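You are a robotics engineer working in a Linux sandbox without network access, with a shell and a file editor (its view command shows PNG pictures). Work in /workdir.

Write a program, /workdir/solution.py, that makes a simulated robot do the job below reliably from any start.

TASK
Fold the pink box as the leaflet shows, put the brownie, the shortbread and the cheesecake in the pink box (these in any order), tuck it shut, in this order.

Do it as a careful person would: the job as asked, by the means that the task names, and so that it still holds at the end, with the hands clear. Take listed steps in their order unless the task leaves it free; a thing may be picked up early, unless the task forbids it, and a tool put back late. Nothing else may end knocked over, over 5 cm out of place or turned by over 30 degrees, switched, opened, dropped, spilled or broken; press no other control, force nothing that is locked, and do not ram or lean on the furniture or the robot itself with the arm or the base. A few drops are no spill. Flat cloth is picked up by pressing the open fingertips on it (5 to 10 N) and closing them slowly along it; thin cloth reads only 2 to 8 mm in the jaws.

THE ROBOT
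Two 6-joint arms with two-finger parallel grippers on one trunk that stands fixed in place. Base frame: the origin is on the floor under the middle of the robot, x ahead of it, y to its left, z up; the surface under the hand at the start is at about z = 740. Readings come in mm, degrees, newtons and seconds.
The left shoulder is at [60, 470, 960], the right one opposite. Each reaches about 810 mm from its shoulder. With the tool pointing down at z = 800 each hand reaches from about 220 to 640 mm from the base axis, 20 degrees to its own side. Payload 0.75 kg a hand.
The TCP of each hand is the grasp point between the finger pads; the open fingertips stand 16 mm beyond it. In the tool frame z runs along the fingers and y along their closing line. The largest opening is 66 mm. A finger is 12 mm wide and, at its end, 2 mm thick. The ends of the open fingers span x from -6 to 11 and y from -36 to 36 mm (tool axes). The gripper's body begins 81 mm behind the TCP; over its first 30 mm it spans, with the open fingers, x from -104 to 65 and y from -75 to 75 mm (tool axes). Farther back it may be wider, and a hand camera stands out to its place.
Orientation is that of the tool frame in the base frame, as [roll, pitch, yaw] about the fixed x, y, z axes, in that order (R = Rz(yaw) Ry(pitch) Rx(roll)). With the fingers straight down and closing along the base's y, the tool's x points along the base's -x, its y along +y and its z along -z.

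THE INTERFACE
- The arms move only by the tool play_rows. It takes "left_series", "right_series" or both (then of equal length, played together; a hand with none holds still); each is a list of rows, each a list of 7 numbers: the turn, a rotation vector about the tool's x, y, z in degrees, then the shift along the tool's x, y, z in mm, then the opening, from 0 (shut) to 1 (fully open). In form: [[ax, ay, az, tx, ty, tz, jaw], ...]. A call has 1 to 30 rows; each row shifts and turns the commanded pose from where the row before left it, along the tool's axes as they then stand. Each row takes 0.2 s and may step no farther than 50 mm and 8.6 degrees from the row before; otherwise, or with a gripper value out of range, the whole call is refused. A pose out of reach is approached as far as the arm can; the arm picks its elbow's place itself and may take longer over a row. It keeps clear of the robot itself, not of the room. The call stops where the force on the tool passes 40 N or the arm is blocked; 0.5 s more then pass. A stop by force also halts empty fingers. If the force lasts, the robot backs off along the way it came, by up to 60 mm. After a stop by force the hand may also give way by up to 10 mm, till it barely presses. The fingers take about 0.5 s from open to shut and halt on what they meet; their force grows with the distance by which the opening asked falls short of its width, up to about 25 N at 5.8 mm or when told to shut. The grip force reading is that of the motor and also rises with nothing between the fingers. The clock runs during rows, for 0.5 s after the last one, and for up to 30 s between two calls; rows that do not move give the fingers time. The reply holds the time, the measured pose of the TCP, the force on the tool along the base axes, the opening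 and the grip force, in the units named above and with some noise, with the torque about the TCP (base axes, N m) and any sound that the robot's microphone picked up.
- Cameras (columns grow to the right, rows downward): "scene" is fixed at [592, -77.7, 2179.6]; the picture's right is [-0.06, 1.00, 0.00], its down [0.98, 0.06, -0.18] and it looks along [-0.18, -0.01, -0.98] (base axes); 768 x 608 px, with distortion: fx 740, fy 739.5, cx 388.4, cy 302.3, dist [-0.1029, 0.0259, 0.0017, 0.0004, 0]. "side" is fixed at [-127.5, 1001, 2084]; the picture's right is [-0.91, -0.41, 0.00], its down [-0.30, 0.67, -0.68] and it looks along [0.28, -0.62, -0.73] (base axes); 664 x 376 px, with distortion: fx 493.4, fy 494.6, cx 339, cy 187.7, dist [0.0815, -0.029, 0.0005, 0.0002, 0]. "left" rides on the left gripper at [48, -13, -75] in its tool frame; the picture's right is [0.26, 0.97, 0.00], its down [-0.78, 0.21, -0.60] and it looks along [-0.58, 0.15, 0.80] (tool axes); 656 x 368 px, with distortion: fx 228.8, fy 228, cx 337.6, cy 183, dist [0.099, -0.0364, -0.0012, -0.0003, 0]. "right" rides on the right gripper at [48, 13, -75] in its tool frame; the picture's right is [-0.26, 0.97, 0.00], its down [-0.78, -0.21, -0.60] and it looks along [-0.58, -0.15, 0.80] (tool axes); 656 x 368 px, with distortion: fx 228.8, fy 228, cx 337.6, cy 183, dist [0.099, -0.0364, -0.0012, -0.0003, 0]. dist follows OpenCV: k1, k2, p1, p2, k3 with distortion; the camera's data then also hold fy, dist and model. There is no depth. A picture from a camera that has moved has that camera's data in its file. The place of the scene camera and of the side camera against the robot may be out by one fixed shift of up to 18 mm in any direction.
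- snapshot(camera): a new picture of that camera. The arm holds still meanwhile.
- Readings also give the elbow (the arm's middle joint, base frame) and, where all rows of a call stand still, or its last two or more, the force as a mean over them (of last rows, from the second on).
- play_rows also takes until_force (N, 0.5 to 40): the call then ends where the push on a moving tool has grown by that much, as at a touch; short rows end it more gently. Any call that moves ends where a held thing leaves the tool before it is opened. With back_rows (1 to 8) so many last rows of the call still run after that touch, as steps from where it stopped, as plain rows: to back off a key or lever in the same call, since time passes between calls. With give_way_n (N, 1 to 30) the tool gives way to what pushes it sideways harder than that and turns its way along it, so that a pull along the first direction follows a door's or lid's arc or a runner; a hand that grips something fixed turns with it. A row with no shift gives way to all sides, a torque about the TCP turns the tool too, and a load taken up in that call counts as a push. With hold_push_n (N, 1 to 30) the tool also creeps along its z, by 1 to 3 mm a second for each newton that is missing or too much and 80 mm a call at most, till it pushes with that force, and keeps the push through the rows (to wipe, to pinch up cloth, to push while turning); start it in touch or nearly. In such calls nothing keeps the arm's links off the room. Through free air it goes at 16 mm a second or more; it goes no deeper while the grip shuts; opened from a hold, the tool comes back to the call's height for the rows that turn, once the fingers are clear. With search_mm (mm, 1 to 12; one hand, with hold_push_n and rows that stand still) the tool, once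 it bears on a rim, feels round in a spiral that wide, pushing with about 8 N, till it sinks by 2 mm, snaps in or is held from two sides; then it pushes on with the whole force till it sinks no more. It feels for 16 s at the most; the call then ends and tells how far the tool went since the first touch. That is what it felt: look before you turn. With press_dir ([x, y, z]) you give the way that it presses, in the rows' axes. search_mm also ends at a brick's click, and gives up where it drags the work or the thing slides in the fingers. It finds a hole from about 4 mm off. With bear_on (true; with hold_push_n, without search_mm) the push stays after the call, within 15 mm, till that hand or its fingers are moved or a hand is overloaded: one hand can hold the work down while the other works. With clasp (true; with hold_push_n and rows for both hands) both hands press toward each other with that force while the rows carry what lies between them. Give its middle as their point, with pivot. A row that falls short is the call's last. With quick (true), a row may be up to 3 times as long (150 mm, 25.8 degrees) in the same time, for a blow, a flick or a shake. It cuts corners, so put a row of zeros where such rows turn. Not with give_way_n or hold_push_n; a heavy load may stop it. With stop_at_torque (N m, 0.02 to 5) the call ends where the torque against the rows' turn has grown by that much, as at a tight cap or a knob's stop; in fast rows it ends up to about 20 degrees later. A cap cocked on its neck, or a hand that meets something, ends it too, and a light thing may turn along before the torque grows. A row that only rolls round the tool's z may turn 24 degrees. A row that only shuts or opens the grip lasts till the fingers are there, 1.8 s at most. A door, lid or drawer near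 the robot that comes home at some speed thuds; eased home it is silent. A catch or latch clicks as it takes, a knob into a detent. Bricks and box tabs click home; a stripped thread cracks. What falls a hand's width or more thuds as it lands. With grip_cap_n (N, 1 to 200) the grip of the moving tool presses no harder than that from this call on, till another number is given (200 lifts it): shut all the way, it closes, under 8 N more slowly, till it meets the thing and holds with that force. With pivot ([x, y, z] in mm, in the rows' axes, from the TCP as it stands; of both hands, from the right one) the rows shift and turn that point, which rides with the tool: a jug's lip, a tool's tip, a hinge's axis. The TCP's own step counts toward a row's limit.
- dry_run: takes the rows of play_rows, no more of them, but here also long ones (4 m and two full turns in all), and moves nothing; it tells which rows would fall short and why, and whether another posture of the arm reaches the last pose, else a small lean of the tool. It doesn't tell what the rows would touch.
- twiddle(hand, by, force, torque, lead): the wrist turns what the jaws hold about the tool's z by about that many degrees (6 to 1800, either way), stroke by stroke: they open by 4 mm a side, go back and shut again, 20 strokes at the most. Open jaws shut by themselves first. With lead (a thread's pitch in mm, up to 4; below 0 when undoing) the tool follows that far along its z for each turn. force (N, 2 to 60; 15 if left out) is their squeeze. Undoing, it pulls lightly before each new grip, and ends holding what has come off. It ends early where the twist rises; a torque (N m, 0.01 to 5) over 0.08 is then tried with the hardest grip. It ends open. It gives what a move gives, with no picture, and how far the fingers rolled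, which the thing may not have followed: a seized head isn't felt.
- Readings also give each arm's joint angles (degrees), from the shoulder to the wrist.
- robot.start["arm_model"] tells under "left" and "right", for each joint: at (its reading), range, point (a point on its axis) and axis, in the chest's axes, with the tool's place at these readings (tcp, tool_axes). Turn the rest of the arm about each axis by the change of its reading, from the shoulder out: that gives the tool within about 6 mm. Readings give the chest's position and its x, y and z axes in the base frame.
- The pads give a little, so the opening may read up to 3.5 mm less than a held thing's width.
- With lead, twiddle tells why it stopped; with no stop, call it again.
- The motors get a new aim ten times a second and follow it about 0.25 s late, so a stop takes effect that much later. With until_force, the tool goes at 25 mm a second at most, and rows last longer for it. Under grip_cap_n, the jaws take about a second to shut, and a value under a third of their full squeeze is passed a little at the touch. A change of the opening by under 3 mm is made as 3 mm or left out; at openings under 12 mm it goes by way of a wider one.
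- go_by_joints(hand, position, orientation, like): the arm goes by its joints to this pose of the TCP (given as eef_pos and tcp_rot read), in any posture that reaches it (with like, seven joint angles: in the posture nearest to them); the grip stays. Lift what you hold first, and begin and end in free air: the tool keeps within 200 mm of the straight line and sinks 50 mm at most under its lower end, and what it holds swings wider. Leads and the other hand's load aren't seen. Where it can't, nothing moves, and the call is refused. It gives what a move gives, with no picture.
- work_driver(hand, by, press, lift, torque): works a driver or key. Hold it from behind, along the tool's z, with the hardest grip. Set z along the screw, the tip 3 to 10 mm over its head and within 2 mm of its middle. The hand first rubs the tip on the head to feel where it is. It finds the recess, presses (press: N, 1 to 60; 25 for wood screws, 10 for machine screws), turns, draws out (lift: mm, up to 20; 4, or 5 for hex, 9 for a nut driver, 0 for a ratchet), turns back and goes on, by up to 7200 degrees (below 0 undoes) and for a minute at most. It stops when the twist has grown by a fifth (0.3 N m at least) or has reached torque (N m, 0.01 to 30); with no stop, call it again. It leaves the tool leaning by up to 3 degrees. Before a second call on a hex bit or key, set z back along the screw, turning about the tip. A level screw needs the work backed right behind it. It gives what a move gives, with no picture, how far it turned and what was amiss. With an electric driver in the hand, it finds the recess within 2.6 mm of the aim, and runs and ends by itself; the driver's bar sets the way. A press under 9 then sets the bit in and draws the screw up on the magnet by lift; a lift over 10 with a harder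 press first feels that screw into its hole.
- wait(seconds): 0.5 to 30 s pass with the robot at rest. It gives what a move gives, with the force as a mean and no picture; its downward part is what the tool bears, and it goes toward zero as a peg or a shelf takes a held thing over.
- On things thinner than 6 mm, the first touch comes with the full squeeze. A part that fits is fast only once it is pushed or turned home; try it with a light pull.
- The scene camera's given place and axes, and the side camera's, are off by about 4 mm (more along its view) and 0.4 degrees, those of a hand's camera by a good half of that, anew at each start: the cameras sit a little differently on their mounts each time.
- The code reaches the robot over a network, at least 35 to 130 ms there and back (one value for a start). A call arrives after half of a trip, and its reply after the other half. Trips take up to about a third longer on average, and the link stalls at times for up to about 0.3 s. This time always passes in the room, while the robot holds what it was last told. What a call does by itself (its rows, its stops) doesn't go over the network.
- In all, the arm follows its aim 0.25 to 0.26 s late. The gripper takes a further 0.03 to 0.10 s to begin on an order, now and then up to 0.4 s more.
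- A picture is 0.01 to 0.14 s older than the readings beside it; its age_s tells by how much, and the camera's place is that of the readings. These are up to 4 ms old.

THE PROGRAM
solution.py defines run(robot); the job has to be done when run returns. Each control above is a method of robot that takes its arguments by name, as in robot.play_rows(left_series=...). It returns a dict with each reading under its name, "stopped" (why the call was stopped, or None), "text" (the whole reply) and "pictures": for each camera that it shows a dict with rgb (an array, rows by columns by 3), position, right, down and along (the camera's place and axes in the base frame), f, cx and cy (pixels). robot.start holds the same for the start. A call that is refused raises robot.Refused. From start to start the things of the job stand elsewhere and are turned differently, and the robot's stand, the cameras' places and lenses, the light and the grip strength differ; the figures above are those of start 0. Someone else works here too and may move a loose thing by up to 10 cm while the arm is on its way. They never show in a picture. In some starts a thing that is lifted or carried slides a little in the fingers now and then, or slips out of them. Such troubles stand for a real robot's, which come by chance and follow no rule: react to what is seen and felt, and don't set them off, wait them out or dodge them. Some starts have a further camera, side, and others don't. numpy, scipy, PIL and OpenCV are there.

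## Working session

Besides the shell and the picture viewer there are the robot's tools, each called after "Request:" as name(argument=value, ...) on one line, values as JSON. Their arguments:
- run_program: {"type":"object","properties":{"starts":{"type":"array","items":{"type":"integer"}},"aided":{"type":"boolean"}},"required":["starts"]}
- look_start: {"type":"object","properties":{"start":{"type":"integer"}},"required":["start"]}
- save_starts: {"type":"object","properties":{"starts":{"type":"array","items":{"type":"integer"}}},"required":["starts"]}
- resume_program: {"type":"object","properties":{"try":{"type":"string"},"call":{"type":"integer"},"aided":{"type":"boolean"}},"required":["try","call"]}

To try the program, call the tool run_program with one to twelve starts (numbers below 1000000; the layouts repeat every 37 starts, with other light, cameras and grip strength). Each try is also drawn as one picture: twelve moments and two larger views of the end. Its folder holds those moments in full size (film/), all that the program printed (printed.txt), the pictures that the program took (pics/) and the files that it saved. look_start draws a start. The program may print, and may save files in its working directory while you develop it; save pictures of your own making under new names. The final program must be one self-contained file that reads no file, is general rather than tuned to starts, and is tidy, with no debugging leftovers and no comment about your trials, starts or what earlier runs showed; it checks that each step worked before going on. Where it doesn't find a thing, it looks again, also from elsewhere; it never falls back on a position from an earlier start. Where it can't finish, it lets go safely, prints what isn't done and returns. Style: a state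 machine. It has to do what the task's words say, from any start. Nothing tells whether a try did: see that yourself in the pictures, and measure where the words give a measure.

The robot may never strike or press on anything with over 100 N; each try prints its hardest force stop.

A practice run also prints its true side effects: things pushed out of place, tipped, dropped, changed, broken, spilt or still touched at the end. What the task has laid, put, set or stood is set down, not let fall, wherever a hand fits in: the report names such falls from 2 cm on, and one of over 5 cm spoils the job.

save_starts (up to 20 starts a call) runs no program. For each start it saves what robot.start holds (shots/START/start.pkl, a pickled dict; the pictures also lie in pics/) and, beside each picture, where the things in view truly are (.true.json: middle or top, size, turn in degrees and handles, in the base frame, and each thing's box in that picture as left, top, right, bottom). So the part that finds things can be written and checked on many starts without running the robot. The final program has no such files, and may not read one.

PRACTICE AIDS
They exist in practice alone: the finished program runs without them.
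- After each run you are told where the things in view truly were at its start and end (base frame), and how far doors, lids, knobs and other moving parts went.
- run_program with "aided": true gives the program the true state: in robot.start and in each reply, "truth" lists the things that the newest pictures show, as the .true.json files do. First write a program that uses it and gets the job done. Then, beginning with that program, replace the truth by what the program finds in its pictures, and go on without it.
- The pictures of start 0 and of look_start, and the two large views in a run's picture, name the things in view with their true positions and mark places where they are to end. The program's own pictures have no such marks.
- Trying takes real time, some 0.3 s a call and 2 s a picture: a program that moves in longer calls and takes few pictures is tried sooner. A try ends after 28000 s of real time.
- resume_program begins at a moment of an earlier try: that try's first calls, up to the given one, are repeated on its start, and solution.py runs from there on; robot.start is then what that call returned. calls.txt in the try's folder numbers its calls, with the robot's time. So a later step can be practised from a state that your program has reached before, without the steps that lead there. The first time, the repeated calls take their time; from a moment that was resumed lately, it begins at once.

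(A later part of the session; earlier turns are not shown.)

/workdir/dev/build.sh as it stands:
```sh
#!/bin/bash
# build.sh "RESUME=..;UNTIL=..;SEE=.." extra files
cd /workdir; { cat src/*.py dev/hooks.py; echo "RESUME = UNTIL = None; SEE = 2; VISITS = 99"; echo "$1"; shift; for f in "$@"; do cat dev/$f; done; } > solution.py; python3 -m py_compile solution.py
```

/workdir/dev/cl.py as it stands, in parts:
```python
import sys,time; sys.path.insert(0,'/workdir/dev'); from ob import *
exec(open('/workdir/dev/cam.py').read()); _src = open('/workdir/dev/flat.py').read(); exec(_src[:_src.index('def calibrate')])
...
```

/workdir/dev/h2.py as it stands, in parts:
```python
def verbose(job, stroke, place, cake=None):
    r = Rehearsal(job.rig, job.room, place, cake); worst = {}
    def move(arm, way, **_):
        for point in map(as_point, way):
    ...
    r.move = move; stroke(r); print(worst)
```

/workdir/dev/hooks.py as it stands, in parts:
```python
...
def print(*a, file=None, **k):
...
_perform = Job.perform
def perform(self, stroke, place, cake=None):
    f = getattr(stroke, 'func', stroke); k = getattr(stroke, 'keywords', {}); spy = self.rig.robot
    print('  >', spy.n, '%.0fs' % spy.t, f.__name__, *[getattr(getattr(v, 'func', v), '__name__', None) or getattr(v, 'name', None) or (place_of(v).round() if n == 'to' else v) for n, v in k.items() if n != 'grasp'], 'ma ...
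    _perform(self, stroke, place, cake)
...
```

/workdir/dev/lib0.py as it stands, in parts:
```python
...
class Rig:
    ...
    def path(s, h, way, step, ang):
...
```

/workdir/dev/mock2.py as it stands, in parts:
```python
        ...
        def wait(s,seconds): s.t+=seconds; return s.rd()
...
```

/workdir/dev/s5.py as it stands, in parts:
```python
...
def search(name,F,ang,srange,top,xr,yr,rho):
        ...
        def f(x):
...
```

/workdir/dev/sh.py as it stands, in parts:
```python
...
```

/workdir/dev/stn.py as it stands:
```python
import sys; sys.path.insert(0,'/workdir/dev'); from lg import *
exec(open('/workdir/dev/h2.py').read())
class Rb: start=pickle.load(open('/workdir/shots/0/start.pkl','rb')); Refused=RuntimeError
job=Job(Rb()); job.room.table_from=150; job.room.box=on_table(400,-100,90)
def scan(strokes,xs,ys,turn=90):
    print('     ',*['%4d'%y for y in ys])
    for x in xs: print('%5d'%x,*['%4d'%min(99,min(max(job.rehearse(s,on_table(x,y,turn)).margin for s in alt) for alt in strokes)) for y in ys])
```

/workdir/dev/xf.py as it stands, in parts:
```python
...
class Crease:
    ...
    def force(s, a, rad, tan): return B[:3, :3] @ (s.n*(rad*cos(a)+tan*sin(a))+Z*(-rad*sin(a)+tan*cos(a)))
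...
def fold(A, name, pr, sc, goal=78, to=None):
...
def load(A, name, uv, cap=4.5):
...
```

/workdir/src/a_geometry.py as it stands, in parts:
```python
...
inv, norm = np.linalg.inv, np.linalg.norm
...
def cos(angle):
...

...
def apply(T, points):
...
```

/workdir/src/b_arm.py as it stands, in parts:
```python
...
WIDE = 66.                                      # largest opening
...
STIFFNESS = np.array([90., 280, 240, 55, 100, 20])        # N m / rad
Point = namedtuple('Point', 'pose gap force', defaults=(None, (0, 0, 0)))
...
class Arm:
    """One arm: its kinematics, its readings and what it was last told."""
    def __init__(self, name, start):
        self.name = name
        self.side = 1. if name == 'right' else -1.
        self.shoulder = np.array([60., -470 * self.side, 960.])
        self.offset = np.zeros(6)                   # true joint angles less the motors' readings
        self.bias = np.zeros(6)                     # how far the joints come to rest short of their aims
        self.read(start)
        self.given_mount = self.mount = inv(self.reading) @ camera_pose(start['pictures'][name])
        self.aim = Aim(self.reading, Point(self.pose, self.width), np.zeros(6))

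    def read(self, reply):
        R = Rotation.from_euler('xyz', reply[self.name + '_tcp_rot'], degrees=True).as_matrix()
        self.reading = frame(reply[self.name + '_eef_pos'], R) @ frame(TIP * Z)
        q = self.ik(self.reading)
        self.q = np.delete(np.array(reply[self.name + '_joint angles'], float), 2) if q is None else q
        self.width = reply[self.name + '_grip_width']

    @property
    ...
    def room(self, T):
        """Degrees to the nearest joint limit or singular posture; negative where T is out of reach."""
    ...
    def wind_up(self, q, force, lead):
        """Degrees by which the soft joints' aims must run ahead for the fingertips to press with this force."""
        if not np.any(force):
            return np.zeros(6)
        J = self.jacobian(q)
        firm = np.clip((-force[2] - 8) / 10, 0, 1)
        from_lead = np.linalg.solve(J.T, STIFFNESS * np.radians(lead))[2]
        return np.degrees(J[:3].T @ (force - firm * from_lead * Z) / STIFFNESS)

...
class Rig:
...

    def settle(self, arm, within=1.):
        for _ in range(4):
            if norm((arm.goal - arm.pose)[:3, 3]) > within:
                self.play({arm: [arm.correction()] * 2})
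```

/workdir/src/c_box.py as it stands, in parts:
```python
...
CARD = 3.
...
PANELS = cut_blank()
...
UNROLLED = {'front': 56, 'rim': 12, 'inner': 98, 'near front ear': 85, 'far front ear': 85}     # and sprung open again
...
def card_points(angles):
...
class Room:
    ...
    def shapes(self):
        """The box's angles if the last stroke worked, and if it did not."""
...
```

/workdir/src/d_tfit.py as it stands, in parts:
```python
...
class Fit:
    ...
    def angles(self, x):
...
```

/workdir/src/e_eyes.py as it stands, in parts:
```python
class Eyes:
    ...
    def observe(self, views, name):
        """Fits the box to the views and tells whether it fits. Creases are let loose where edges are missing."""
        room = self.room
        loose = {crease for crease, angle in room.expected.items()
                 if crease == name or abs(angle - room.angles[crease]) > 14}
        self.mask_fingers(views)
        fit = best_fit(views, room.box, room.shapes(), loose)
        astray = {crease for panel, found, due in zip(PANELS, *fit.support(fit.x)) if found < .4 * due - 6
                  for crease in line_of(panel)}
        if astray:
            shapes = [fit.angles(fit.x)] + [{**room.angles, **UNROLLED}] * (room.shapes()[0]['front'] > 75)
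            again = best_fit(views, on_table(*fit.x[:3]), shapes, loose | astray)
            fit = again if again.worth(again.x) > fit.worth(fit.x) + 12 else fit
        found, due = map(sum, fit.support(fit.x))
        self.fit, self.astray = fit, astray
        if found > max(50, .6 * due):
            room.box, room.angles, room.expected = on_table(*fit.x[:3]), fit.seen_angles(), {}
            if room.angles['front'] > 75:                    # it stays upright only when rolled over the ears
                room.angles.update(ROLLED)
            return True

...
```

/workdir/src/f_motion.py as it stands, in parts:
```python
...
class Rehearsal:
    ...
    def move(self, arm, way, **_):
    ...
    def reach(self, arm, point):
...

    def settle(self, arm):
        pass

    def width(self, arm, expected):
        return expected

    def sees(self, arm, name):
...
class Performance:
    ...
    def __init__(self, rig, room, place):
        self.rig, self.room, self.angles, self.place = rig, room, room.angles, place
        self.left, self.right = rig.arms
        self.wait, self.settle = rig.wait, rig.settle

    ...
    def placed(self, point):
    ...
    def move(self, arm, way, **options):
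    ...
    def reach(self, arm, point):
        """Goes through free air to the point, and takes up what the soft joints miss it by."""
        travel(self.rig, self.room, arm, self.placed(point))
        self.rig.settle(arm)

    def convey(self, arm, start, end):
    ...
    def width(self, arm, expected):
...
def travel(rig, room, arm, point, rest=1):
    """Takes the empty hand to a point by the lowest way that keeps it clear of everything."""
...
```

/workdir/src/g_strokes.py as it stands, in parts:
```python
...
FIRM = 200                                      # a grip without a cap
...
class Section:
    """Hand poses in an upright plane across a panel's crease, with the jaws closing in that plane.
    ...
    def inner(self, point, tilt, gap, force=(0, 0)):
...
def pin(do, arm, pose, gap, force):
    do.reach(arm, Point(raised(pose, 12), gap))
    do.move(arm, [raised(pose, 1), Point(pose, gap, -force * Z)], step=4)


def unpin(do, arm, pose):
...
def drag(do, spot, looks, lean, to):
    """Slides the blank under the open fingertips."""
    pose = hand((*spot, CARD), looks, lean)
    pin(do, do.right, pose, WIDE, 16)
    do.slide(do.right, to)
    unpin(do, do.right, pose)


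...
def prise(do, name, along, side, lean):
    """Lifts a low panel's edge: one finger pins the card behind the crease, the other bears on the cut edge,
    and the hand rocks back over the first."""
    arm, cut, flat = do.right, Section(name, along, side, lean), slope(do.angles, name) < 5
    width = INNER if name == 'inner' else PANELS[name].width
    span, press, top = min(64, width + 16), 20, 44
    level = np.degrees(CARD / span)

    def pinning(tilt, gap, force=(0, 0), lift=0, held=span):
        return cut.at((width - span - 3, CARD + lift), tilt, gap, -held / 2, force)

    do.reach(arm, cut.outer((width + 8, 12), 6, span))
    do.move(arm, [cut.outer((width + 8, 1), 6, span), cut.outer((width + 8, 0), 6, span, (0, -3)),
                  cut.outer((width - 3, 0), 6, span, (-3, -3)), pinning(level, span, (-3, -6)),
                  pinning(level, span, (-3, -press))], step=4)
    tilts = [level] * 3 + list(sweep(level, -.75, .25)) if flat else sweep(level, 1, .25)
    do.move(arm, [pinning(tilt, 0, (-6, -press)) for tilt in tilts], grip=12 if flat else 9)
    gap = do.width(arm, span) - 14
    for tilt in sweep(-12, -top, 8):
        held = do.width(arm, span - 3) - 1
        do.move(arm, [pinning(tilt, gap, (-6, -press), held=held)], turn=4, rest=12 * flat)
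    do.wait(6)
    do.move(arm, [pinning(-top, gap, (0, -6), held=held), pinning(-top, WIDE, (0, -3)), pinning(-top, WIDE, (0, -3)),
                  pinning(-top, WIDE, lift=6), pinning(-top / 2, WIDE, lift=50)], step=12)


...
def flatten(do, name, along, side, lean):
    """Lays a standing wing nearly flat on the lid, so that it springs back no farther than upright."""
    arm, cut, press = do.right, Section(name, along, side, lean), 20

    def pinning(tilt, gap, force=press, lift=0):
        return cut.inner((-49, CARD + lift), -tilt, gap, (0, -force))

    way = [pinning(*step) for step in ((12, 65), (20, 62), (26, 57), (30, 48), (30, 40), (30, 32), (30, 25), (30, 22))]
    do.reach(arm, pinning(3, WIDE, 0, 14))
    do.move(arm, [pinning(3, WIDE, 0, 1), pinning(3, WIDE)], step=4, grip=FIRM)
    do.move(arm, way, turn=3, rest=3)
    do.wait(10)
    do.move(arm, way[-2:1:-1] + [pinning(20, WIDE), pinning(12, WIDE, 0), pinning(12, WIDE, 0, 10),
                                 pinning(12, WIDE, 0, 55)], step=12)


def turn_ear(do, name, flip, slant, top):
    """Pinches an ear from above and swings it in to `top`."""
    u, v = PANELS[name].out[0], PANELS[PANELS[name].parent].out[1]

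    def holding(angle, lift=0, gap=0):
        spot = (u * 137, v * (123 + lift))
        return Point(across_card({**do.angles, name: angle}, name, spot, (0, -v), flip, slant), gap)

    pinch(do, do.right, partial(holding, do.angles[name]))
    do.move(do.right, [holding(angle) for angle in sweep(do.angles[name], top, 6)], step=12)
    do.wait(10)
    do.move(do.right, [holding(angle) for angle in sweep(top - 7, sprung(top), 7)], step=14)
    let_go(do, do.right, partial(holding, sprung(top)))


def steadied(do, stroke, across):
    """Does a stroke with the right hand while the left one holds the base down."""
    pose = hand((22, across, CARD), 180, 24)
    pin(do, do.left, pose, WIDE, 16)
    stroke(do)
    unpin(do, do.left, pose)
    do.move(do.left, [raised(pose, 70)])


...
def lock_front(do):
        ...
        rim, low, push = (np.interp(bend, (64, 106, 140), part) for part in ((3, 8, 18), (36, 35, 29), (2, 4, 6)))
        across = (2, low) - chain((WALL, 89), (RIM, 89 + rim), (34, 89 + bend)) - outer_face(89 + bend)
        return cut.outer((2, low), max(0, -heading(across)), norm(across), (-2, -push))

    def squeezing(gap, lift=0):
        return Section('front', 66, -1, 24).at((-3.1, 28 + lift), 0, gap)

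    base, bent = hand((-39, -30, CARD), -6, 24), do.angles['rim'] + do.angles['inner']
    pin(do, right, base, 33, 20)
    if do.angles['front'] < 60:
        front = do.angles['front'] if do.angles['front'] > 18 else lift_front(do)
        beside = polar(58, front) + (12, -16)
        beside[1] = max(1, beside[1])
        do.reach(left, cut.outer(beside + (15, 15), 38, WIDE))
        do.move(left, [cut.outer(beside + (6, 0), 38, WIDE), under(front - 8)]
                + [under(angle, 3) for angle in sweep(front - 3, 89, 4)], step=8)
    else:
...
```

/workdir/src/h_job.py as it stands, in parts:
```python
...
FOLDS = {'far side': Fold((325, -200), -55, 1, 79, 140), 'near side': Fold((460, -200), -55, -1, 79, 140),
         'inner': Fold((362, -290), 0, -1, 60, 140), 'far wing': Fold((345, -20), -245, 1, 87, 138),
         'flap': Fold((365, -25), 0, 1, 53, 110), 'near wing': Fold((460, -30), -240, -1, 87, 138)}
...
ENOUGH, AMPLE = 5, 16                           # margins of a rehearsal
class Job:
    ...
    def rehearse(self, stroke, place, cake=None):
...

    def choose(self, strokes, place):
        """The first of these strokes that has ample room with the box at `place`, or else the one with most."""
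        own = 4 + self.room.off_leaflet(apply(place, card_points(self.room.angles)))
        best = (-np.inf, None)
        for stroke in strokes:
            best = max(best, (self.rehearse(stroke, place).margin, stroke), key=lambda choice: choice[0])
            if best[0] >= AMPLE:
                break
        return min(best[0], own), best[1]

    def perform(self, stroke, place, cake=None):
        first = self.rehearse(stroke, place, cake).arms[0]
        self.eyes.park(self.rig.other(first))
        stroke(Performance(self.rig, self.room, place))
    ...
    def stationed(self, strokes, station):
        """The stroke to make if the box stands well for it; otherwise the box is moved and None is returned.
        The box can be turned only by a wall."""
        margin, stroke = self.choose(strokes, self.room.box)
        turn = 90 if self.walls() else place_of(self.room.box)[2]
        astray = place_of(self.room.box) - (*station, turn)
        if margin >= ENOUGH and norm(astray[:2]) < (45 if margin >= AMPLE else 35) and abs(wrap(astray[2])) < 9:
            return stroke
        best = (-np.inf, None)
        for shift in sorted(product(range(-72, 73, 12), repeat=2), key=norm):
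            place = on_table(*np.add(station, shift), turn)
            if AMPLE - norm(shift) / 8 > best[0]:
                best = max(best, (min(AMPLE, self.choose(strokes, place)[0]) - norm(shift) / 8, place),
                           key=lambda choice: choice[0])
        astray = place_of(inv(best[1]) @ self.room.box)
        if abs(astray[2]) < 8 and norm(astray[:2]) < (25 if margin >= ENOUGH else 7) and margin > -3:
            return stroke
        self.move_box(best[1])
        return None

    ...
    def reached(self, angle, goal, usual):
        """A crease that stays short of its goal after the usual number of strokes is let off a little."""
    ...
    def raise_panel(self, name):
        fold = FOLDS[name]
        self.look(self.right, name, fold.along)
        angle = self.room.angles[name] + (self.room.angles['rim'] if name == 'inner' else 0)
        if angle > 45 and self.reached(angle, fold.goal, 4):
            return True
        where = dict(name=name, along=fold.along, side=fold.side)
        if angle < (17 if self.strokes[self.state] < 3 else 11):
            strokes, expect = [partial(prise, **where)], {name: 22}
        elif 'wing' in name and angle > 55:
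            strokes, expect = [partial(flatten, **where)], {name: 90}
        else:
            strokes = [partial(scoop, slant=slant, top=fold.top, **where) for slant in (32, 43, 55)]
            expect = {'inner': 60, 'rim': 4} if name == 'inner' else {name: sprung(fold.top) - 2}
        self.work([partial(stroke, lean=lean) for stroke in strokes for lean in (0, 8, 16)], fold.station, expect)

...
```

```bash
cd /workdir; python3 - <<'E'
import sys; sys.path.insert(0,'dev'); from ed import *
sub(E,"""            shapes = [fit.angles(fit.x)] + [{**room.angles, **UNROLLED}] * (room.shapes()[0]['front'] > 75)
""","""            shapes = [fit.angles(fit.x)]
            if room.shapes()[0]['front'] > 75:
                shapes.append({**room.angles, **UNROLLED})
""")
E
python3 dev/sh.py 084_start1 | cut -c1-1800; python3 dev/sh.py 084_start10 "set the cakes" | cut -c1-1500; python3 dev/sh.py 084_start24 "Done: set the cakes" | cut -c1-800; grep -h -B2 "Trouble" runs/084_start16/dbg.txt | cut -c1-200
```

```text
## 084_start1 
cal [8, 8] [0.6 -0.1 -0.4 -2.3 0.7 1.4] [1 -0.1 0.2 -0.7 -2 -1.2]; delta [2 3.5 0 ]; 
cake brownie [360.0, 90.0, 751.0] 0 err [-1 -1.5 1 ]; >46 move_cake m51; sees 52 brownie True 1.67 true [1 1.5 0 ]; width 44.3 45.6; cake brownie [519.0, 209.0, 751.0] 0 err [-2 -2.5 1 ]; cake shortbread [550.0, 43.0, 749.0] 0 err [1 -2.5 1 ]; >67 move_cake m26; sees 71 shortbread True 1.84 true [-1 2.5 -0.5]; width 35.6 35.4; cake shortbread [534.0, 309.0, 749.0] 0 err [-2 -2.5 1 ]; 
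[334 -187 96] NS=0; >88 drag m85; [454 -195 92] NS=0; >100 prise m58; [472 -193 92] NS=7; >119 prise m50; [484 -193 92] NS=32; >135 scoop m17; [481 -194 92] NS=82; 
[481 -194 92] FS=1; >164 drag m75; [339 -199 96] FS=1; >179 prise m33; [327 -200 96] FS=15 ERR [-0.1 -1.2 0.6] NS=4 q0.74/449; >199 prise m32; [312 -201 96] FS=30 ERR [-0.7 -1 0.7] NS=4 q0.77/416; >218 scoop m15; [311 -206 97] FS=78 ERR [0.2 -1.6 0.5] NS=4 q0.81/368; >237 carry m98; [325 -200 90] FS=78 ERR [0.9 -1.5 0.5] NS=4 q0.80/382; >250 scoop m41; [326 -205 91] FS=80 ERR [1.3 -1.5 0.6] NS=4 q0.80/369; 
[326 -205 91] fbe=-1; >273 carry m85; [378 -225 90] fbe=-1; >284 turn_ear m101; [388 -217 86] fbe=80; 
[388 -217 86] nbe=-1; >304 turn_ear m19; [385 -210 89] nbe=82; 
[385 -210 89] nfe=-1; >324 turn_ear m26; [380 -211 87] nfe=83; 
[380 -211 87] ffe=-1; >347 turn_ear m30; [392 -219 92] ffe=80; 
[392 -219 92] IW=-0; >369 carry m77; [360 -290 90] IW=-0; >384 prise m68; [356 -303 89] IW=12; >404 prise m67; [356 -310 90] IW=28; >423 scoop m47; [353 -306 90] IW=69; 
[353 -306 89] FW=1; >446 carry m24; [423 -94 90] FW=1; >461 lock_front m17; !! 496 ['heard: click, click']; [422 -96 89] FW=90 RIM=82 IW=97 FS=89 ffe=90 NS=89 nfe=90; 
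[422 -96 89] fw=1; >513 carry m24; [347 -21 90] fw=1; >528 prise m38; [344 -21 90] fw=6; >547 prise m38; [338 -18 88] fw=25; >565 scoop m43; [341 -21 88] fw=81; >584 flatten m39; [333 -17 84] fw=81; >599 flatten m47; [325 -14 80] fw=81; >610 carry m45; [346 -21 89] fw=81; >625 flatten m38; [339 -17 86] fw=81; 
[339 -17 86] FL=1; >643 prise m53; [338 3 87] FL=10; >662 prise m56; [340 22 88] FL=29; >681 carry m20; [368 -25 89] FL=29; >694 scoop m80; [361 -25 91] FL=62; 
[361 -25 91] nw=1; >719 carry m26; [461 -32 89] nw=1; >733 prise m59; [475 -31 90] nw=19; >751 scoop m30; [463 -20 92] nw=81; >770 flatten m57; [473 -16 93] nw=83; >785 flatten m48; !! 792 ['stopped in row 4 (right hand): the force on the tool passed its limit at 40 N (the readings are from after the stop); the commanded pose is ']; T: stopped in row 4 (right hand): the force on the tool passed its limit at 40 N (the readings are from after the stop); [486 -11 96] nw=88; 
[486 -11 96] nbe=81; >806 carry m54; [406 -18 90] nbe=81; >823 turn_ear m5; [412 -19 89] nbe=91; 
[412 -19 89] fbe=80; >855 turn_ear m25; [404 -19 91] fbe=90; 
[404 -19 91] LID=0; >885 lift_lid m47; [405 -22 91] BW=15 LID=-1; >906 raise_back m60; [406 -25 91] BW=34 LID=-1; 
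[406 -25 91]; >935 carry m28; [370 21 88]; cake cheesecake [395.0, 234.0, 751.0] 0 err [-2 -2.5 1 ]; >956 move_cake m14; sees 963 cheesecake True 1.56 true [2 2.5 -0.5]; width 37.0 37.0; [370 21 88]; cake cheesecake [406.0, 48.0, 754.0] 0 err [-1.3 -2.3 1 ]; 
[370 21 88]; cake shortbread [534.0, 309.0, 749.0] 0 err [-1 -1.5 1 ]; >991 move_cake m15; sees 996 shortbread True 1.51 true [1 1.5 -0.5]; width 35.1 33.8; [370 21 88]; cake shortbread [328.0, 49.0, 752.0] 0 err [-1.9 -3 1 ]; 
[370 21 88]; cake brownie [519.0, 209.0, 751.0] 0 err [-1 -1.5 1 ]; >1027 move_cake m32; sees 1033 brownie True 1.84 true [1 1.5 0 ]; width 44.0 44.0; [370 21 88]; cake brownie [359.0, -15.0, 754.0] 0 err [-1.3 -2.5 0 ]; 
[370 21 88] FL=59; >1058 bend_lid m52; [374 147 91] RIM=77 IW=102 BW=43 LID=20 FL=58 fw=75; >1083 carry m14; [371 22 89] FL=58 ERR [-2.8 4.2 0.3] q0.97/555; >1098 bend_lid m52; !! 1115 ['stopped in row 10 (right hand): the force on the tool passed its limit at 40 N (the readings are from after the stop); the commanded pose is']; T: stopped in row 10 (right hand): the force on the tool passed its limit at 40 N (the readings are from after the stop); [381 20 91] RIM=74 IW=105 BW=40 FL=62 ERR [-3.5 1.4 0.7] BW=5 LID=-7 q0.86/353; >1124 bend_lid m49; !! 1139 ['stopped in row 12 (right hand): the force on the tool passed its limit at 40 N (the readings are from after the stop); the commanded pose is']; T: stopped in row 12 (right hand): the force on the tool passed its limit at 40 N (the readings are from after the stop); [389 17 93] FL=62 ERR [-3.5 0.8 0.7] BW=5 LID=-8 q0.86/353; >1148 bend_lid m43; !! 1164 ['stopped in row 12 (right hand): the force on the tool passed its limit at 40 N (the readings are from after the stop); the commanded pose is']; T: stopped in row 12 (right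 hand): the force on the tool passed its limit at 40 N (the readings are from after the stop); [399 13 96] FL=62 ERR [-2.6 1.2 0.6] BW=5 LID=-8 q0.87/369; >1173 bend_lid m31; !! 1190 ['stopped in row 12 (right hand): the force on the tool passed its limit at 40 N (the readings are from after the stop); the commanded pose is']; T: stopped in row 12 (right hand): the force on the tool passed its limit at 40 N (the readings are from after the stop); [408 11 99] FL=62 ERR [-3.2 1.1 0.8] BW=5 LID=-8 q0.87/370; >1199 carry m14; [369 23 89] FL=62 ERR [-2.8 3.9 0.3] LID=-7 q0.96/541; >1214 bend_lid m53; !! 1229 ['stopped in row 12 (right hand): the force on the tool passed its limit at 40 N (the readings are 
## 084_start10 cake shortbread [422.0, 88.0, 749.0] 0 err [-0.5 0.4 1 ]; >59 move_cake m49; sees 63 shortbread True 1.28 true [0.5 -0.4 -0.5]; width 34.5 34.5; cake shortbread [422.0, 210.0, 749.0] 0 err [-1.5 0.4 -1 ]; cake brownie [332.0, 63.0, 751.0] 0 err [-0.5 -0.6 0 ]; >79 move_cake m50; sees 85 brownie True 1.44 true [0.5 0.6 0 ]; width 45.0 45.0; cake brownie [543.0, 206.0, 751.0] 0 err [-2.5 1.4 1 ]; cake cheesecake [503.0, -15.0, 751.0] 0 err [-2.5 1.4 1 ]; >101 move_cake m6; sees 107 cheesecake True 1.71 true [2.5 -1.4 -0.5]; width 36.6 36.6; cake cheesecake [545.0, 305.0, 751.0] 0 err [-1.5 1.4 0 ]; 
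[344 -246 110] NS=0; >125 drag m86; [379 -260 105] NS=0; >138 drag m94; [388 -270 103] NS=0; >151 prise m16; [446 -276 94] NS=-0; T: the box cannot be moved; [446 -276 94] NS=-0; T: the box cannot be moved; [446 -276 94] NS=-0; T: the box cannot be moved; [446 -276 94] NS=-0; T: the box cannot be moved; [446 -276 94] NS=-0; T: the box cannot be moved; [446 -276 94] NS=-0; T: the box cannot be moved; [446 -276 94] NS=-0; T: the box cannot be moved; [446 -276 94] NS=-0; T: the box cannot be moved; [446 -276 94] NS=-0; T: the box cannot be moved; 
## 084_start24 [459 -231 126] NS=0; >111 prise m50; [481 -219 126] NS=0; >130 prise m35; [500 -211 124] NS=0; >151 prise m21; [513 -206 123] NS=1; >171 drag m49; 
    sees 73 cheesecake True 1.54 true [ 1.4  1.8 -0.5]
    width 38.5 24.5
Trouble (set the cakes aside): the cheesecake slipped out of the fingers
```

```bash
cd /workdir; cat dev/dy.py; python3 dev/dy.py 084_start1 586 595 r fw | cut -c1-200; echo; python3 dev/dy.py 084_start1 772 781 r nw | cut -c1-200; grep -h -A1 "> .*flatten" runs/08[12]*/dbg.txt runs/07[78]*/dbg.txt | grep look | cut -c1-90; grep -n flatten runs/082_start10/dbg.txt | head -3
```

```text
"""dy.py RUN lo hi arm [panel names...]: the calls in the box's true frame"""
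import sys,pickle,numpy as np
G={'__name__':'sol'}; exec(open('/workdir/solution.py').read(),G); globals().update({k:v for k,v in G.items() if k not in('print','__name__')})
run,lo,hi,h=sys.argv[1],int(sys.argv[2]),int(sys.argv[3]),sys.argv[4]; names=sys.argv[5:]
D=pickle.load(open(f'/workdir/runs/{run}/dyn.pkl','rb')); L=[r for r in pickle.load(open(f'/workdir/runs/{run}/log.pkl','rb')) if r['kind']=='look' and r['views'][0]['n']<=lo+1]
import glob; B0=L[-1].get('box1',L[-1].get('box')) if 'box' not in L[-1] else L[-1]['box']; delta=L[-1]['delta']
st=pickle.load(open('/workdir/shots/0/start.pkl','rb')); arms={'l':Arm('left',st),'r':Arm('right',st)}; IS={v:k for k,v in SH.items()}; T={}
for d in D:
    T.update(d['truth'])
    if not lo<=d['n']<=hi: continue
    out='%d %.0fs'%(d['n'],d['t'])
    for k in h:
        arm=arms[k]; a=d['arms'][arm.name]; arm.offset=a['offset']; arm.read({arm.name+'_tcp_rot':a['rot'],arm.name+'_eef_pos':a['pos'],arm.name+'_grip_width':a['w'],arm.name+'_joint angles':[0]*7})
        P=inv(B0)@arm.pose; Gl=inv(B0)@a['goal']; f=apply(P,[[4,a['w']/2,0],[4,-a['w']/2,0]])
        out+=' %s tips %s %s miss %s w %.1f/%.0f gf %.0f F %s/%s'%(k,f[0],f[1],(P-Gl)[:3,3],a['w'],a['gap'],a['gf'],(B0[:3,:3].T@a['F']).round().astype(int),(B0[:3,:3].T@np.array(a['force'],float)).round().astype(int))
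    if 'pink box' in T:
        B,A=true_state(T,{n:0 for n in TN},d['truth']); B=frame(delta*(1,1,0))@B
        out+=' | box %s '%place_of(inv(B0)@B).round().astype(int)+' '.join('%s=%.0f%s'%(n,A[IS[n]],'' if 'pink box '+TN[IS[n]] in d['truth'] else '?') for n in names)
    print(' '.join(out.split()).replace('[ ','['))
586 1478s r tips [-244.8 -40.4 18.5] [-244. -106.2 22.1] miss [0. -0.4 1.6] w 65.9/66 gf 0 F [-1 1 2]/[0 0 0] | box [0 0 0] fw=81
587 1479s r tips [-244.8 -40.3 18.2] [-244. -106.1 21.8] miss [0. -0.3 1.3] w 65.9/66 gf 0 F [0 0 2]/[0 0 0] | box [0 0 0] fw=81
588 1480s r tips [-245.3 -39.5 16.2] [-244.6 -105.3 19.7] miss [-0.5 0.4 -0.8] w 65.9/66 gf 0 F [-1 2 2]/[0 0 0] | box [0 0 0] fw=81
589 1481s r tips [-244.1 -39.3 15.9] [-243.5 -105.1 19.3] miss [0.7 0.6 -1.1] w 65.9/66 gf 0 F [1 0 -2]/[0 0 0] | box [0 0 0] fw=81
590 1484s r tips [-243.7 -39.7 3.4] [-243.5 -105.2 6.9] miss [0.9 0.4 0.4] w 65.6/66 gf 0 F [1 0 17]/[0 0 -20] | box [0 0 0] fw=81
591 1488s r tips [-248.3 -45. 3.9] [-248.3 -63.6 15. ] miss [-3.6 -5. 1. ] w 21.6/22 gf 0 F [1 -4 8]/[0 0 -20] | box [2 4 -4] fw=114
592 1498s r tips [-248.4 -44.6 3.9] [-248.3 -62.9 14.8] miss [-3.6 -4.4 0.9] w 21.3/22 gf 0 F [1 -5 9]/[0 0 -20] | box [2 4 -4] fw=114
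593 1502s r tips [-243.4 -40.1 58.8] [-243.3 -104.6 72.6] miss [1.2 -0.2 0.9] w 65.9/66 gf 0 F [0 -1 -3]/[0 0 0] | box [3 8 -4] fw=81
594 1506s r tips [-224.8 -45.7 179.4] [-290.7 -46.4 179.4] miss [-1.2 0.3 1.9] w 65.9/66 gf 0 F [0 1 -3]/[0 0 0] | box [3 8 -4] fw=81

772 1938s r tips [-231.9 107.4 20. ] [-229.6 41.7 15.4] miss [8.3 4.4 -0.9] w 65.9/66 gf 0 F [0 -2 -3]/[0 0 0] | box [0 0 0] nw=81
773 1939s r tips [-233.4 106.2 20.5] [-231.7 40.4 16.2] miss [6.5 3.1 -0.3] w 65.9/66 gf 0 F [1 -4 -3]/[0 0 0] | box [0 0 0] nw=81
774 1940s r tips [-235.5 104.9 20.6] [-233.5 39.2 16.7] miss [4.5 1.8 -0. ] w 65.9/66 gf 0 F [1 -3 -2]/[0 0 0] | box [0 0 0] nw=81
775 1941s r tips [-235.8 105.4 20.7] [-234.1 39.6 16.7] miss [4.1 2.3 0. ] w 65.9/66 gf 0 F [0 -1 -2]/[0 0 0] | box [0 0 0] nw=81
776 1943s r tips [-236.3 104.3 6.7] [-234.5 38.9 3.3] miss [3.6 1.4 0.3] w 65.6/66 gf 0 F [0 1 13]/[0 0 -20] | box [0 0 0] nw=81
777 1947s r tips [-233.8 63.5 15.2] [-233.1 44.8 3.9] miss [5.3 7.3 1.1] w 21.9/22 gf 0 F [-3 12 17]/[0 0 -20] | box [2 -3 1] nw=139
778 1958s r tips [-233.4 62.6 15. ] [-232.7 43.8 3.7] miss [5.7 6.4 0.9] w 21.9/22 gf 0 F [-2 10 15]/[0 0 -20] | box [2 -4 1] nw=139
779 1961s r tips [-236.4 102.6 72.4] [-234.8 38.2 58.6] miss [3.4 0.8 0.7] w 65.9/66 gf 0 F [-1 1 -3]/[0 0 0] | box [4 -10 1] nw=83
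780 1966s r tips [-258.5 44.9 179.9] [-192.7 46.4 180.9] miss [1.7 1.9 3. ] w 65.9/66 gf 0 F [0 -1 -3]/[0 0 0] | box [4 -10 1] nw=83
    look 507 far wing [379. -39.  91.] fw=91 
    look 620 near wing [451.   1.  92.] nw=88 
    look 598 far wing [370. -42.  89.] fw=92 
    look 706 near wing [447.   2.  93.] nw=91 
    look 543 far wing [366. -44.  86.] fw=89 
    look 1132 far wing [355. -41.  87.] fw=90 
    look 1341 near wing [454.  -6.  91.] nw=86 
    look 1355 near wing [456.  -5.  91.] nw=95 
140:  > 1121 2687s flatten far wing -245 1 0 margin 30
171:  > 1325 3181s flatten near wing -240 -1 0 margin 66
173:  > 1341 3226s flatten near wing -240 -1 0 margin 60
```

```bash
cd /workdir; python3 dev/dy.py 084_start24 116 126 r NS | cut -c1-200; echo; python3 dev/dy.py 084_start10 156 166 r NS | cut -c1-200; echo; python3 dev/dy.py 084_start1 124 131 r NS | cut -c1-200;  grep -h "cal \[" runs/08[24]_start{10,24}/dbg.txt; grep -A1 "prise" runs/082_start24/dbg.txt | head -12 | cut -c1-100
```

```text
116 240s r tips [-58.1 129.4 1.3] [-57.8 83.4 1.1] miss [-1. -1.4 -2.2] w 46.0/0 gf 10 F [2 7 8]/[0 -6 -20] | box [-1 -11 0] NS=3
117 243s r tips [-59. 109.4 7.5] [-58.7 78.1 1.3] miss [-2. -4. -3.3] w 31.9/32 gf 0 F [0 4 7]/[0 -6 -20] | box [-3 -19 -1] NS=0
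118 247s r tips [-59. 104.9 11.7] [-58.9 75.6 1.1] miss [-2.1 -0. -1.9] w 31.2/32 gf 0 F [1 10 13]/[0 -6 -20] | box [-3 -21 -1] NS=0
119 250s r tips [-59.2 101.1 15.7] [-59. 73.8 1.4] miss [-2.3 -1.7 -1.5] w 30.8/32 gf 0 F [1 12 12]/[0 -6 -20] | box [-4 -23 -1] NS=0
120 254s r tips [-59.1 98.5 19.2] [-59. 73.4 1.4] miss [-2.2 -1.9 -1.4] w 30.8/32 gf 0 F [1 10 13]/[0 -6 -20] | box [-4 -24 -1] NS=0
121 257s r tips [-59.1 95.6 22.5] [-59. 73.2 1.4] miss [-2.2 -2.1 -1.4] w 30.8/32 gf 0 F [1 10 14]/[0 -6 -20] | box [-4 -24 -1] NS=0
122 264s r tips [-59.1 95. 22.5] [-59. 72.6 1.4] miss [-2.2 -2.7 -1.4] w 30.8/32 gf 0 F [0 8 13]/[0 -6 -20] | box [-4 -24 -1] NS=0
123 266s r tips [-59.2 136.1 75.3] [-58.9 74.9 50.2] miss [-2.1 0. -2.3] w 66.1/66 gf 0 F [-2 -6 -1]/[0 0 0] | box [-3 -24 -1] NS=0
124 273s r tips [-45.3 46.1 125.2] [-46. 111.2 136.8] miss [-2.4 2. -3.2] w 66.1/66 gf 0 F [-1 -3 -2]/[0 0 0] | box [-3 -24 -1] NS=0
125 277s r tips [-78.8 64.4 167.7] [-12.7 64.4 168.2] miss [-2.5 1.6 -2.6] w 66.1/66 gf 0 F [-2 -1 -2]/[0 0 0] | box [-3 -24 -1] NS=0

156 318s r tips [-49.1 71.1 3.9] [-49.1 71.1 3.9] miss [0. -2.9 -0.7] w 0.0/-14 gf 17 F [1 7 10]/[0 -6 -20] | box [-19 -53 -10] NS=-0
157 322s r tips [-48.9 70.9 3.7] [-48.9 70.9 3.7] miss [0.2 -2.9 -0.8] w 0.0/-14 gf 18 F [0 9 12]/[0 -6 -20] | box [-19 -54 -10] NS=-0
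158 325s r tips [-48.9 70.5 3.8] [-48.9 70.5 3.8] miss [0.2 -3.2 -0.5] w 0.0/-14 gf 17 F [0 8 14]/[0 -6 -20] | box [-19 -54 -10] NS=-0
159 328s r tips [-48.8 70.1 3.9] [-48.8 70.1 3.9] miss [0.3 -3.4 -0.2] w 0.0/-14 gf 17 F [0 8 15]/[0 -6 -20] | box [-19 -54 -9] NS=-0
160 332s r tips [-48.8 70. 3.8] [-48.8 70. 3.8] miss [0.3 -3.3 -0.1] w 0.0/-14 gf 18 F [0 8 16]/[0 -6 -20] | box [-19 -54 -9] NS=-0
161 338s r tips [-48.9 69.8 3.8] [-48.9 69.8 3.8] miss [0.2 -3.5 -0.1] w 0.0/-14 gf 17 F [0 7 16]/[0 -6 -20] | box [-19 -54 -9] NS=-0
162 341s r tips [-48.4 133.2 77.6] [-48. 72. 52.9] miss [1. -1.3 -1.3] w 66.0/66 gf 0 F [0 -5 -3]/[0 0 0] | box [-19 -55 -10] NS=-0
163 346s r tips [-35.2 33.4 158.7] [-101.2 32.6 158.3] miss [-1.4 -2.5 -1.3] w 66.0/66 gf 0 F [0 6 0]/[0 0 0] | box [-19 -55 -10] NS=-0
165 350s r tips [-34.3 153.3 172.1] [-100.3 153. 172. ] miss [-0.2 -1.1 1.1] w 66.0/66 gf 0 F [-1 -4 1]/[0 0 0] | box [-19 -55 -10] NS=-0

124 272s r tips [-52.1 129.7 14.6] [-50.9 73.7 3.4] miss [3.2 -1.2 0.1] w 57.2/44 gf 6 F [-1 10 15]/[0 -6 -20] | box [0 -9 0] NS=23
125 274s r tips [-52.1 126.3 22.2] [-50.9 73.1 3.5] miss [3.2 -1.7 0.3] w 56.4/44 gf 8 F [-2 10 15]/[0 -6 -20] | box [0 -9 0] NS=33
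126 275s r tips [-52.2 121.7 29.4] [-51. 73.2 4. ] miss [3. -2. 0.8] w 54.8/44 gf 7 F [-2 10 18]/[0 -6 -20] | box [0 -9 0] NS=42
127 277s r tips [-52.1 116.9 34.7] [-51. 73.8 4. ] miss [3. -1.4 0.6] w 52.9/44 gf 6 F [-2 11 17]/[0 -6 -20] | box [0 -10 0] NS=50
128 278s r tips [-51.8 111.4 39.8] [-50.9 74.1 4.2] miss [3.2 -0.9 1.1] w 51.6/44 gf 6 F [-2 12 20]/[0 -6 -20] | box [0 -10 0] NS=59
129 285s r tips [-52. 110.1 39.8] [-50.9 72.9 4.5] miss [3.1 -2.2 1.1] w 51.3/44 gf 6 F [-1 10 18]/[0 -6 -20] | box [0 -11 0] NS=59
130 287s r tips [-55.9 134.4 75.1] [-54.9 73.4 50.3] miss [-0.7 -0.8 -2.3] w 65.9/66 gf 0 F [2 -5 -2]/[0 0 0] | box [0 -12 0] NS=32
131 292s r tips [-31.3 37.1 153.8] [-97.2 35.8 152.9] miss [1.4 0.2 -2.8] w 65.9/66 gf 0 F [-3 9 -1]/[0 0 0] | box [0 -12 0] NS=32
  cal [8, 8] [ 0.4  0.4 -0.4 -2.1  1.6 -1.7] [ 1.   0.2 -0.3 -1.2 -0.2  1.6]
  cal [8, 8] [ 0.4  0.6 -0.5 -2.1  1.4 -1.7] [ 0.9  0.2 -0.1 -1.1 -0.2  1.7]
  cal [6, 8] [ 1.5  1.1 -1.1 -6.9  1.7  0.8] [-0.3  0.4 -0.5  2.1 -0.8  0.3]
  cal [7, 8] [ 1.5  0.9 -0.7 -6.9  1.5  0.7] [-0.3  0.6 -0.7  2.1 -0.7  0.3]
```

```bash
cd /workdir; cat > dev/fz.py <<'E'
import sys,pickle,re,glob,numpy as np,collections
S=collections.defaultdict(list)
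for f in sorted(glob.glob(f'/workdir/runs/{sys.argv[1]}/dyn.pkl')):
    marks=[(int(m.group(1)),m.group(2)) for m in re.finditer(r'> (\d+) \d+s (\w+)',open(f.replace('dyn.pkl','dbg.txt')).read())]
    for d in pickle.load(open(f,'rb')):
        for h,a in d['arms'].items():
            if a['force'][2]<=-12:
                name=[n for k,n in marks if k<=d['n']][-1:]; S[(name[0] if name else '?',h,round(-a['force'][2]))].append((a['F'][2],np.linalg.norm(a['F'])))
for k,v in sorted(S.items()):
    v=np.array(v); print(k,len(v),'Fz',np.percentile(v[:,0],[0,10,50,90,100]).round(),'|F|',np.percentile(v[:,1],[50,90,100]).round())
E
python3 dev/fz.py '08[124]*'
python3 - <<'E'
import pickle,re,glob,numpy as np
# prise: force at the bite against the result
for f in sorted(glob.glob('/workdir/runs/08[124]*/dyn.pkl')):
    txt=open(f.replace('dyn.pkl','dbg.txt')).read(); D=pickle.load(open(f,'rb')); out=[]
    for m in re.finditer(r'(\w+)=(-?\d+)[^\n]*\n  > (\d+) \d+s prise ([a-z]+(?: [a-z]+)?) .*?look \d+ [^\n]*?\]([^\n]*)',txt,re.S):
        n=int(m.group(3)); P=[d['arms']['right'] for d in D if n<d['n']<n+20 and d['arms']['right']['force'][2]==-20]
        key={'far side':'FS','near side':'NS','inner':'IW','far wing':'fw','near wing':'nw','flap':'FL'}[m.group(4)]
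        r=re.search(key+r'=(-?\d+)',m.group(5))
        if len(P)>2 and r and m.group(1)==key and int(m.group(2))<3: out.append('%s F%.0f,%.0f w%.0f>%s'%(key,P[0]['F'][2],P[1]['F'][2],P[0]['w']-P[1]['w'],r.group(1)))
    if out: print(f.split('/')[-2],' | '.join(out))
E
```

```text
('drag', 'right', 16) 24 Fz [ 6.  7. 10. 14. 16.] |F| [13. 16. 18.]
('drag', 'right', 18) 238 Fz [ 1.  6. 11. 15. 28.] |F| [13. 17. 29.]
('flatten', 'right', 20) 39 Fz [ 7.  8. 15. 20. 22.] |F| [15. 24. 26.]
('lock_front', 'right', 20) 232 Fz [-0. 11. 14. 16. 17.] |F| [14. 16. 18.]
('lock_front', 'right', 28) 108 Fz [18. 20. 24. 27. 29.] |F| [24. 27. 29.]
('lock_front', 'right', 33) 41 Fz [22. 23. 26. 28. 30.] |F| [26. 29. 31.]
('prise', 'right', 20) 428 Fz [-1.  8. 15. 19. 27.] |F| [17. 22. 32.]
('steadied', 'left', 16) 43 Fz [11. 12. 13. 17. 18.] |F| [14. 19. 20.]
081_start1 FS F15,15 w10>6
081_start2 FS F15,16 w6>10
081_start23 FS F18,18 w2>9 | NS F27,15 w8>24 | IW F17,18 w0>17 | fw F17,20 w0>13 | FL F23,19 w8>23 | nw F21,17 w7>24
081_start5 FS F16,20 w1>9 | NS F21,13 w6>23 | IW F16,18 w1>18 | fw F15,18 w0>9 | FL F15,13 w7>24 | nw F17,12 w7>24
082_start1 FS F14,16 w2>7 | NS F14,12 w2>7 | IW F16,18 w1>18 | fw F15,15 w0>4 | FL F7,13 w6>0 | nw F12,8 w1>13
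082_start10 FS F15,18 w1>18 | NS F12,10 w1>19 | IW F16,18 w1>17 | fw F16,18 w0>15 | FL F10,12 w3>3 | nw F15,11 w9>24
084_start1 NS F17,12 w8>7 | FS F17,18 w1>15 | IW F16,18 w1>12 | fw F16,18 w0>6 | FL F16,16 w5>10 | nw F15,12 w1>19
084_start10 NS F7,-0 w66>-0
084_start16 FS F14,17 w1>15
084_start17 FS F12,14 w2>7
084_start24 NS F7,8 w20>0 | NS F11,10 w6>1
084_start3 FS F14,16 w2>9
```

```bash
cd /workdir; cat > dev/zm.py <<'E'
import sys; sys.path.insert(0,'/workdir/dev'); from lg import *
import re
st=pickle.load(open('/workdir/shots/0/start.pkl','rb')); arms={n:Arm(n,st) for n in('left','right')}
for f in sorted(glob.glob(f'/workdir/runs/{sys.argv[1]}/dyn.pkl')):
    txt=open(f.replace('dyn.pkl','dbg.txt')).read(); D=pickle.load(open(f,'rb')); out=[]
    for m in re.finditer(r'> (\d+) \d+s (prise|drag|steadied|flatten|lock_front) ?([a-z]+(?: [a-z]+)?)?',txt):
        n=int(m.group(1)); h='left' if m.group(2)=='steadied' else 'right'
        P=[d['arms'][h] for d in D if n<d['n']<n+12 and d['arms'][h]['force'][2]<-12]
        if P:
            a=P[0]; arm=arms[h]; arm.offset=a['offset']; arm.read({h+'_tcp_rot':a['rot'],h+'_eef_pos':a['pos'],h+'_grip_width':a['w'],h+'_joint angles':[0]*7})
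            out.append('%s%s%+.1f'%(m.group(2)[0],''.join(w[0] for w in (m.group(3) or '').split()) if m.group(2)=='prise' else '',(arm.pose-a['goal'])[2,3]))
    if out: print(f.split('/')[-2],*out[:24])
E
python3 dev/zm.py '08[1-4]*'
```

```text
081_start1 pfs-0.2 pfs-0.5
081_start2 pfs+1.1 pfs+0.9
081_start23 pfs+1.5 pfs+1.6 pns+1.0 pi+0.9 l+0.6 pfw+1.5 f+0.9 pf+1.4 pnw+0.8 f+1.1
081_start5 pfs+0.7 pfs+0.7 pns+0.3 pi+0.2 l-0.4 pfw+0.5 pfw+0.7 f+0.1 pf+0.7 pnw+0.1 f+0.3
082_start1 pfs-0.9 d-0.5 pfs-1.1 pns-0.5 pns-0.9 pi-0.9 l-1.5 pfw-1.3 pfw-0.9 f-0.8 pf-0.8 pf-0.7 pf-0.7 pnw-1.1
082_start10 d-0.3 d-0.6 d-0.5 d-0.7 d-0.3 d-0.7 d-0.6 d-0.5 d-0.5 d-0.7 d-0.7 pfs-0.6 d-0.6 pns-0.8 pi-2.1 l-1.5 l-1.9 l-1.5 l-1.6 l-1.7 l-1.6 l-1.6 pfw-0.8 f-0.5
082_start17 d-1.0 d-1.0 d-1.1 d-1.2 d-0.9 d-1.2 d-1.2 d-1.3 d-1.1 d-1.1 d-1.1 d-1.2 d-1.3 d-1.1 d-1.2 d-1.2 d-1.1 d-1.0 d-1.2 d-1.3 d-1.3 d-1.2 d-1.3 d-1.2
082_start24 d-1.6 d-1.3 d-1.2 d-1.4 d-1.1 d-1.4 d-1.5 d-1.6 d-1.4 d-1.3 d-1.3 d-1.0 d-1.2 d-1.3 d-1.6 d-1.4 d-1.1 d-1.3 d-1.3 d-1.2 d-1.2 d-1.4 d-1.4 d-1.2
083_start1 d+0.2
083_start10 d-0.6
083_start16 d-0.1
083_start17 d-0.8
083_start23 d+0.9
083_start24 pns-1.7
083_start3 d-1.0
083_start5 d+0.2
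084_start1 d+0.3 pns+0.2 pns+0.2 d+0.4 pfs+0.3 pfs+0.4 pi+0.4 pi+0.2 l-0.2 pfw+0.6 pfw+0.5 f+0.4 f+0.4 f+0.1 pf+0.3 pf+0.2 pnw+0.4 f+0.3 f+0.3 s+2.2 s+1.1 s+1.7 s+1.7
084_start10 d-0.7 d-0.7 pns+0.1
084_start16 d-0.3 pfs-0.1 pfs+0.1
084_start17 d-1.1 pfs-1.3 pfs-1.1
084_start24 pns-1.6 pns-1.8 pns-1.7 d-2.7
084_start3 d-1.1 pfs-1.3 pfs-1.4
```

```bash
cd /workdir; python3 - <<'E'
import sys; sys.path.insert(0,'dev'); from ed import *
sub(B,"""        self.read(start)
""","""        self.gain = 1.                              # by which a downward push is asked for harder than it is meant
        self.read(start)
""")
sub(B,"""        self.width = reply[self.name + '_grip_width']
""","""        self.width, self.push = reply[self.name + '_grip_width'], reply[self.name + '_force'][2]
""")
sub(B,"J[:3].T @ (force - firm * from_lead * Z) / STIFFNESS","J[:3].T @ (force * (1, 1, self.gain) - firm * from_lead * Z) / STIFFNESS")
sub(B,"""    def settle(self, arm, within=1.):
""","""    def bear(self, arm):
        \"\"\"Makes up, or takes off, what the hand's downward push is out by.\"\"\"
        meant = -arm.aim.point.force[2]
        for _ in range(3):
            if abs(meant - arm.push) > 2.5:
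                arm.gain = np.clip(arm.gain + .9 * (meant - arm.push) / meant, .6, 1.9)
                self.move({arm: [arm.aim.point]}, rest=2)

    def settle(self, arm, within=1.):
""")
sub(F,"""    def settle(self, arm):
        pass
""","""    def settle(self, arm):
        pass

    def bear(self, arm):
        pass
""")
sub(F,"self.wait, self.settle = rig.wait, rig.settle","self.wait, self.settle, self.bear = rig.wait, rig.settle, rig.bear")
sub(F,"""        travel(self.rig, self.room, arm, self.placed(point))
""","""        travel(self.rig, self.room, arm, self.placed(point))
        arm.gain = 1.
""")
sub(G,"""Point(pose, gap, -force * Z)], step=4)
""","""Point(pose, gap, -force * Z)], step=4)
    do.bear(arm)
""")
sub(G,"pin(do, do.right, pose, WIDE, 16)","pin(do, do.right, pose, WIDE, 13)")
sub(G,"pin(do, do.left, pose, WIDE, 16)","pin(do, do.left, pose, WIDE, 14)")
sub(G,"pin(do, right, base, 33, 20)","pin(do, right, base, 33, 16)")
sub(G,"""    tilts = [level] * 3""","""    do.bear(arm)
    tilts = [level] * 3""")
sub(G,"[pinning(tilt, 0, (-6, -press)) for tilt in tilts]","[pinning(tilt, span - 18, (-6, -press)) for tilt in tilts]")
sub(G,"""        held = do.width(arm, span - 3) - 1
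""","""        do.bear(arm)
        held = do.width(arm, span - 3) - 1
""")
cut(G,"""    arm, cut, press = do.right, Section(name, along, side, lean), 20

    def pinning(tilt, gap, force=press""","def turn_ear","""    arm, cut, press = do.right, Section(name, along, side, lean), 20
    inside = np.clip(56.5 - PANELS[name].width * cos(do.angles[name]), 38, 52)

    def pinning(tilt, gap, force=press, lift=0):
        return cut.inner((-inside, CARD + lift), -tilt, gap, (0, -force))

    way = [pinning(tilt, min(WIDE, inside * gap))
           for tilt, gap in ((15, 1.3), (26, 1.2), (34, 1.08), (38, .89), (37, .72), (32, .6), (22, .51))]
    do.reach(arm, pinning(3, WIDE, 0, 14))
    do.move(arm, [pinning(3, WIDE, 0, 1), pinning(3, WIDE, press - 5)], step=4, grip=FIRM)
    for part in (way[:1], way[1:3], way[3:5]):
        do.move(arm, part, turn=3, rest=1)
        do.bear(arm)
    do.move(arm, way[5:], turn=2, rest=3)
    do.wait(10)
    do.move(arm, [pinning(tilt, inside * gap, press - 5) for tilt, gap in ((32, .6), (35, .8), (32, 1.1))]
            + [pinning(20, WIDE, press - 5), pinning(12, WIDE, 0), pinning(12, WIDE, 0, 10), pinning(12, WIDE, 0, 55)],
            step=12)


""")
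cut(H,"    def choose(self","    def perform(","""    def choose(self, strokes, place):
        \"\"\"The first of these strokes that has ample room with the box at `place`, or else the one with most.\"\"\"
        best = (-np.inf, None)
        for stroke in strokes:
            best = max(best, (self.rehearse(stroke, place).margin, stroke), key=lambda choice: choice[0])
            if best[0] >= AMPLE:
                break
        return best

    def off_leaflet(self, place):
        return self.room.off_leaflet(apply(place, card_points(self.room.angles)))

""")
sub(H,"""        margin, stroke = self.choose(strokes, self.room.box)
        turn =""","""        margin, stroke = self.choose(strokes, self.room.box)
        margin = min(margin, self.off_leaflet(self.room.box) + 4)
        turn =""")
sub(H,"""                best = max(best, (min(AMPLE, self.choose(strokes, place)[0]) - norm(shift) / 8, place),
                           key=lambda choice: choice[0])
""","""                room = min(AMPLE, self.choose(strokes, place)[0], self.off_leaflet(place))
                best = max(best, (room - norm(shift) / 8, place), key=lambda choice: choice[0])
""")
sub(H,"self.reached(angle, fold.goal, 4)","self.reached(angle, fold.goal, 7 if 'wing' in name else 4)")
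E
dev/build.sh "SEE=2;VISITS=12"; python3 - <<'E'
exec(open('/workdir/dev/stn.py').read())
from functools import partial
for name,xs in (('far wing',range(310,400,15)),('near wing',range(420,500,15))):
    f=FOLDS[name]; job.room.angles.update({name:80})
    scan([[partial(flatten,name=name,along=f.along,side=f.side,lean=l) for l in (0,8,16)]],xs,range(-70,30,20))
E
```

```text
       -70  -50  -30  -10   10
  310   16   22   27   33   39
  325   16   22   27   33   40
  340   16   22   28   34   40
  355   17   23   29   35   41
  370   18   23   29   35   42
  385   18   24   30   36   41
       -70  -50  -30  -10   10
  420   77   75   75   71   70
  435   75   74   73   70   67
  450   71   69   67   64   60
  465   65   63   60   57   54
  480   58   56   53   50   46
  495   51   48   45   42   38
```

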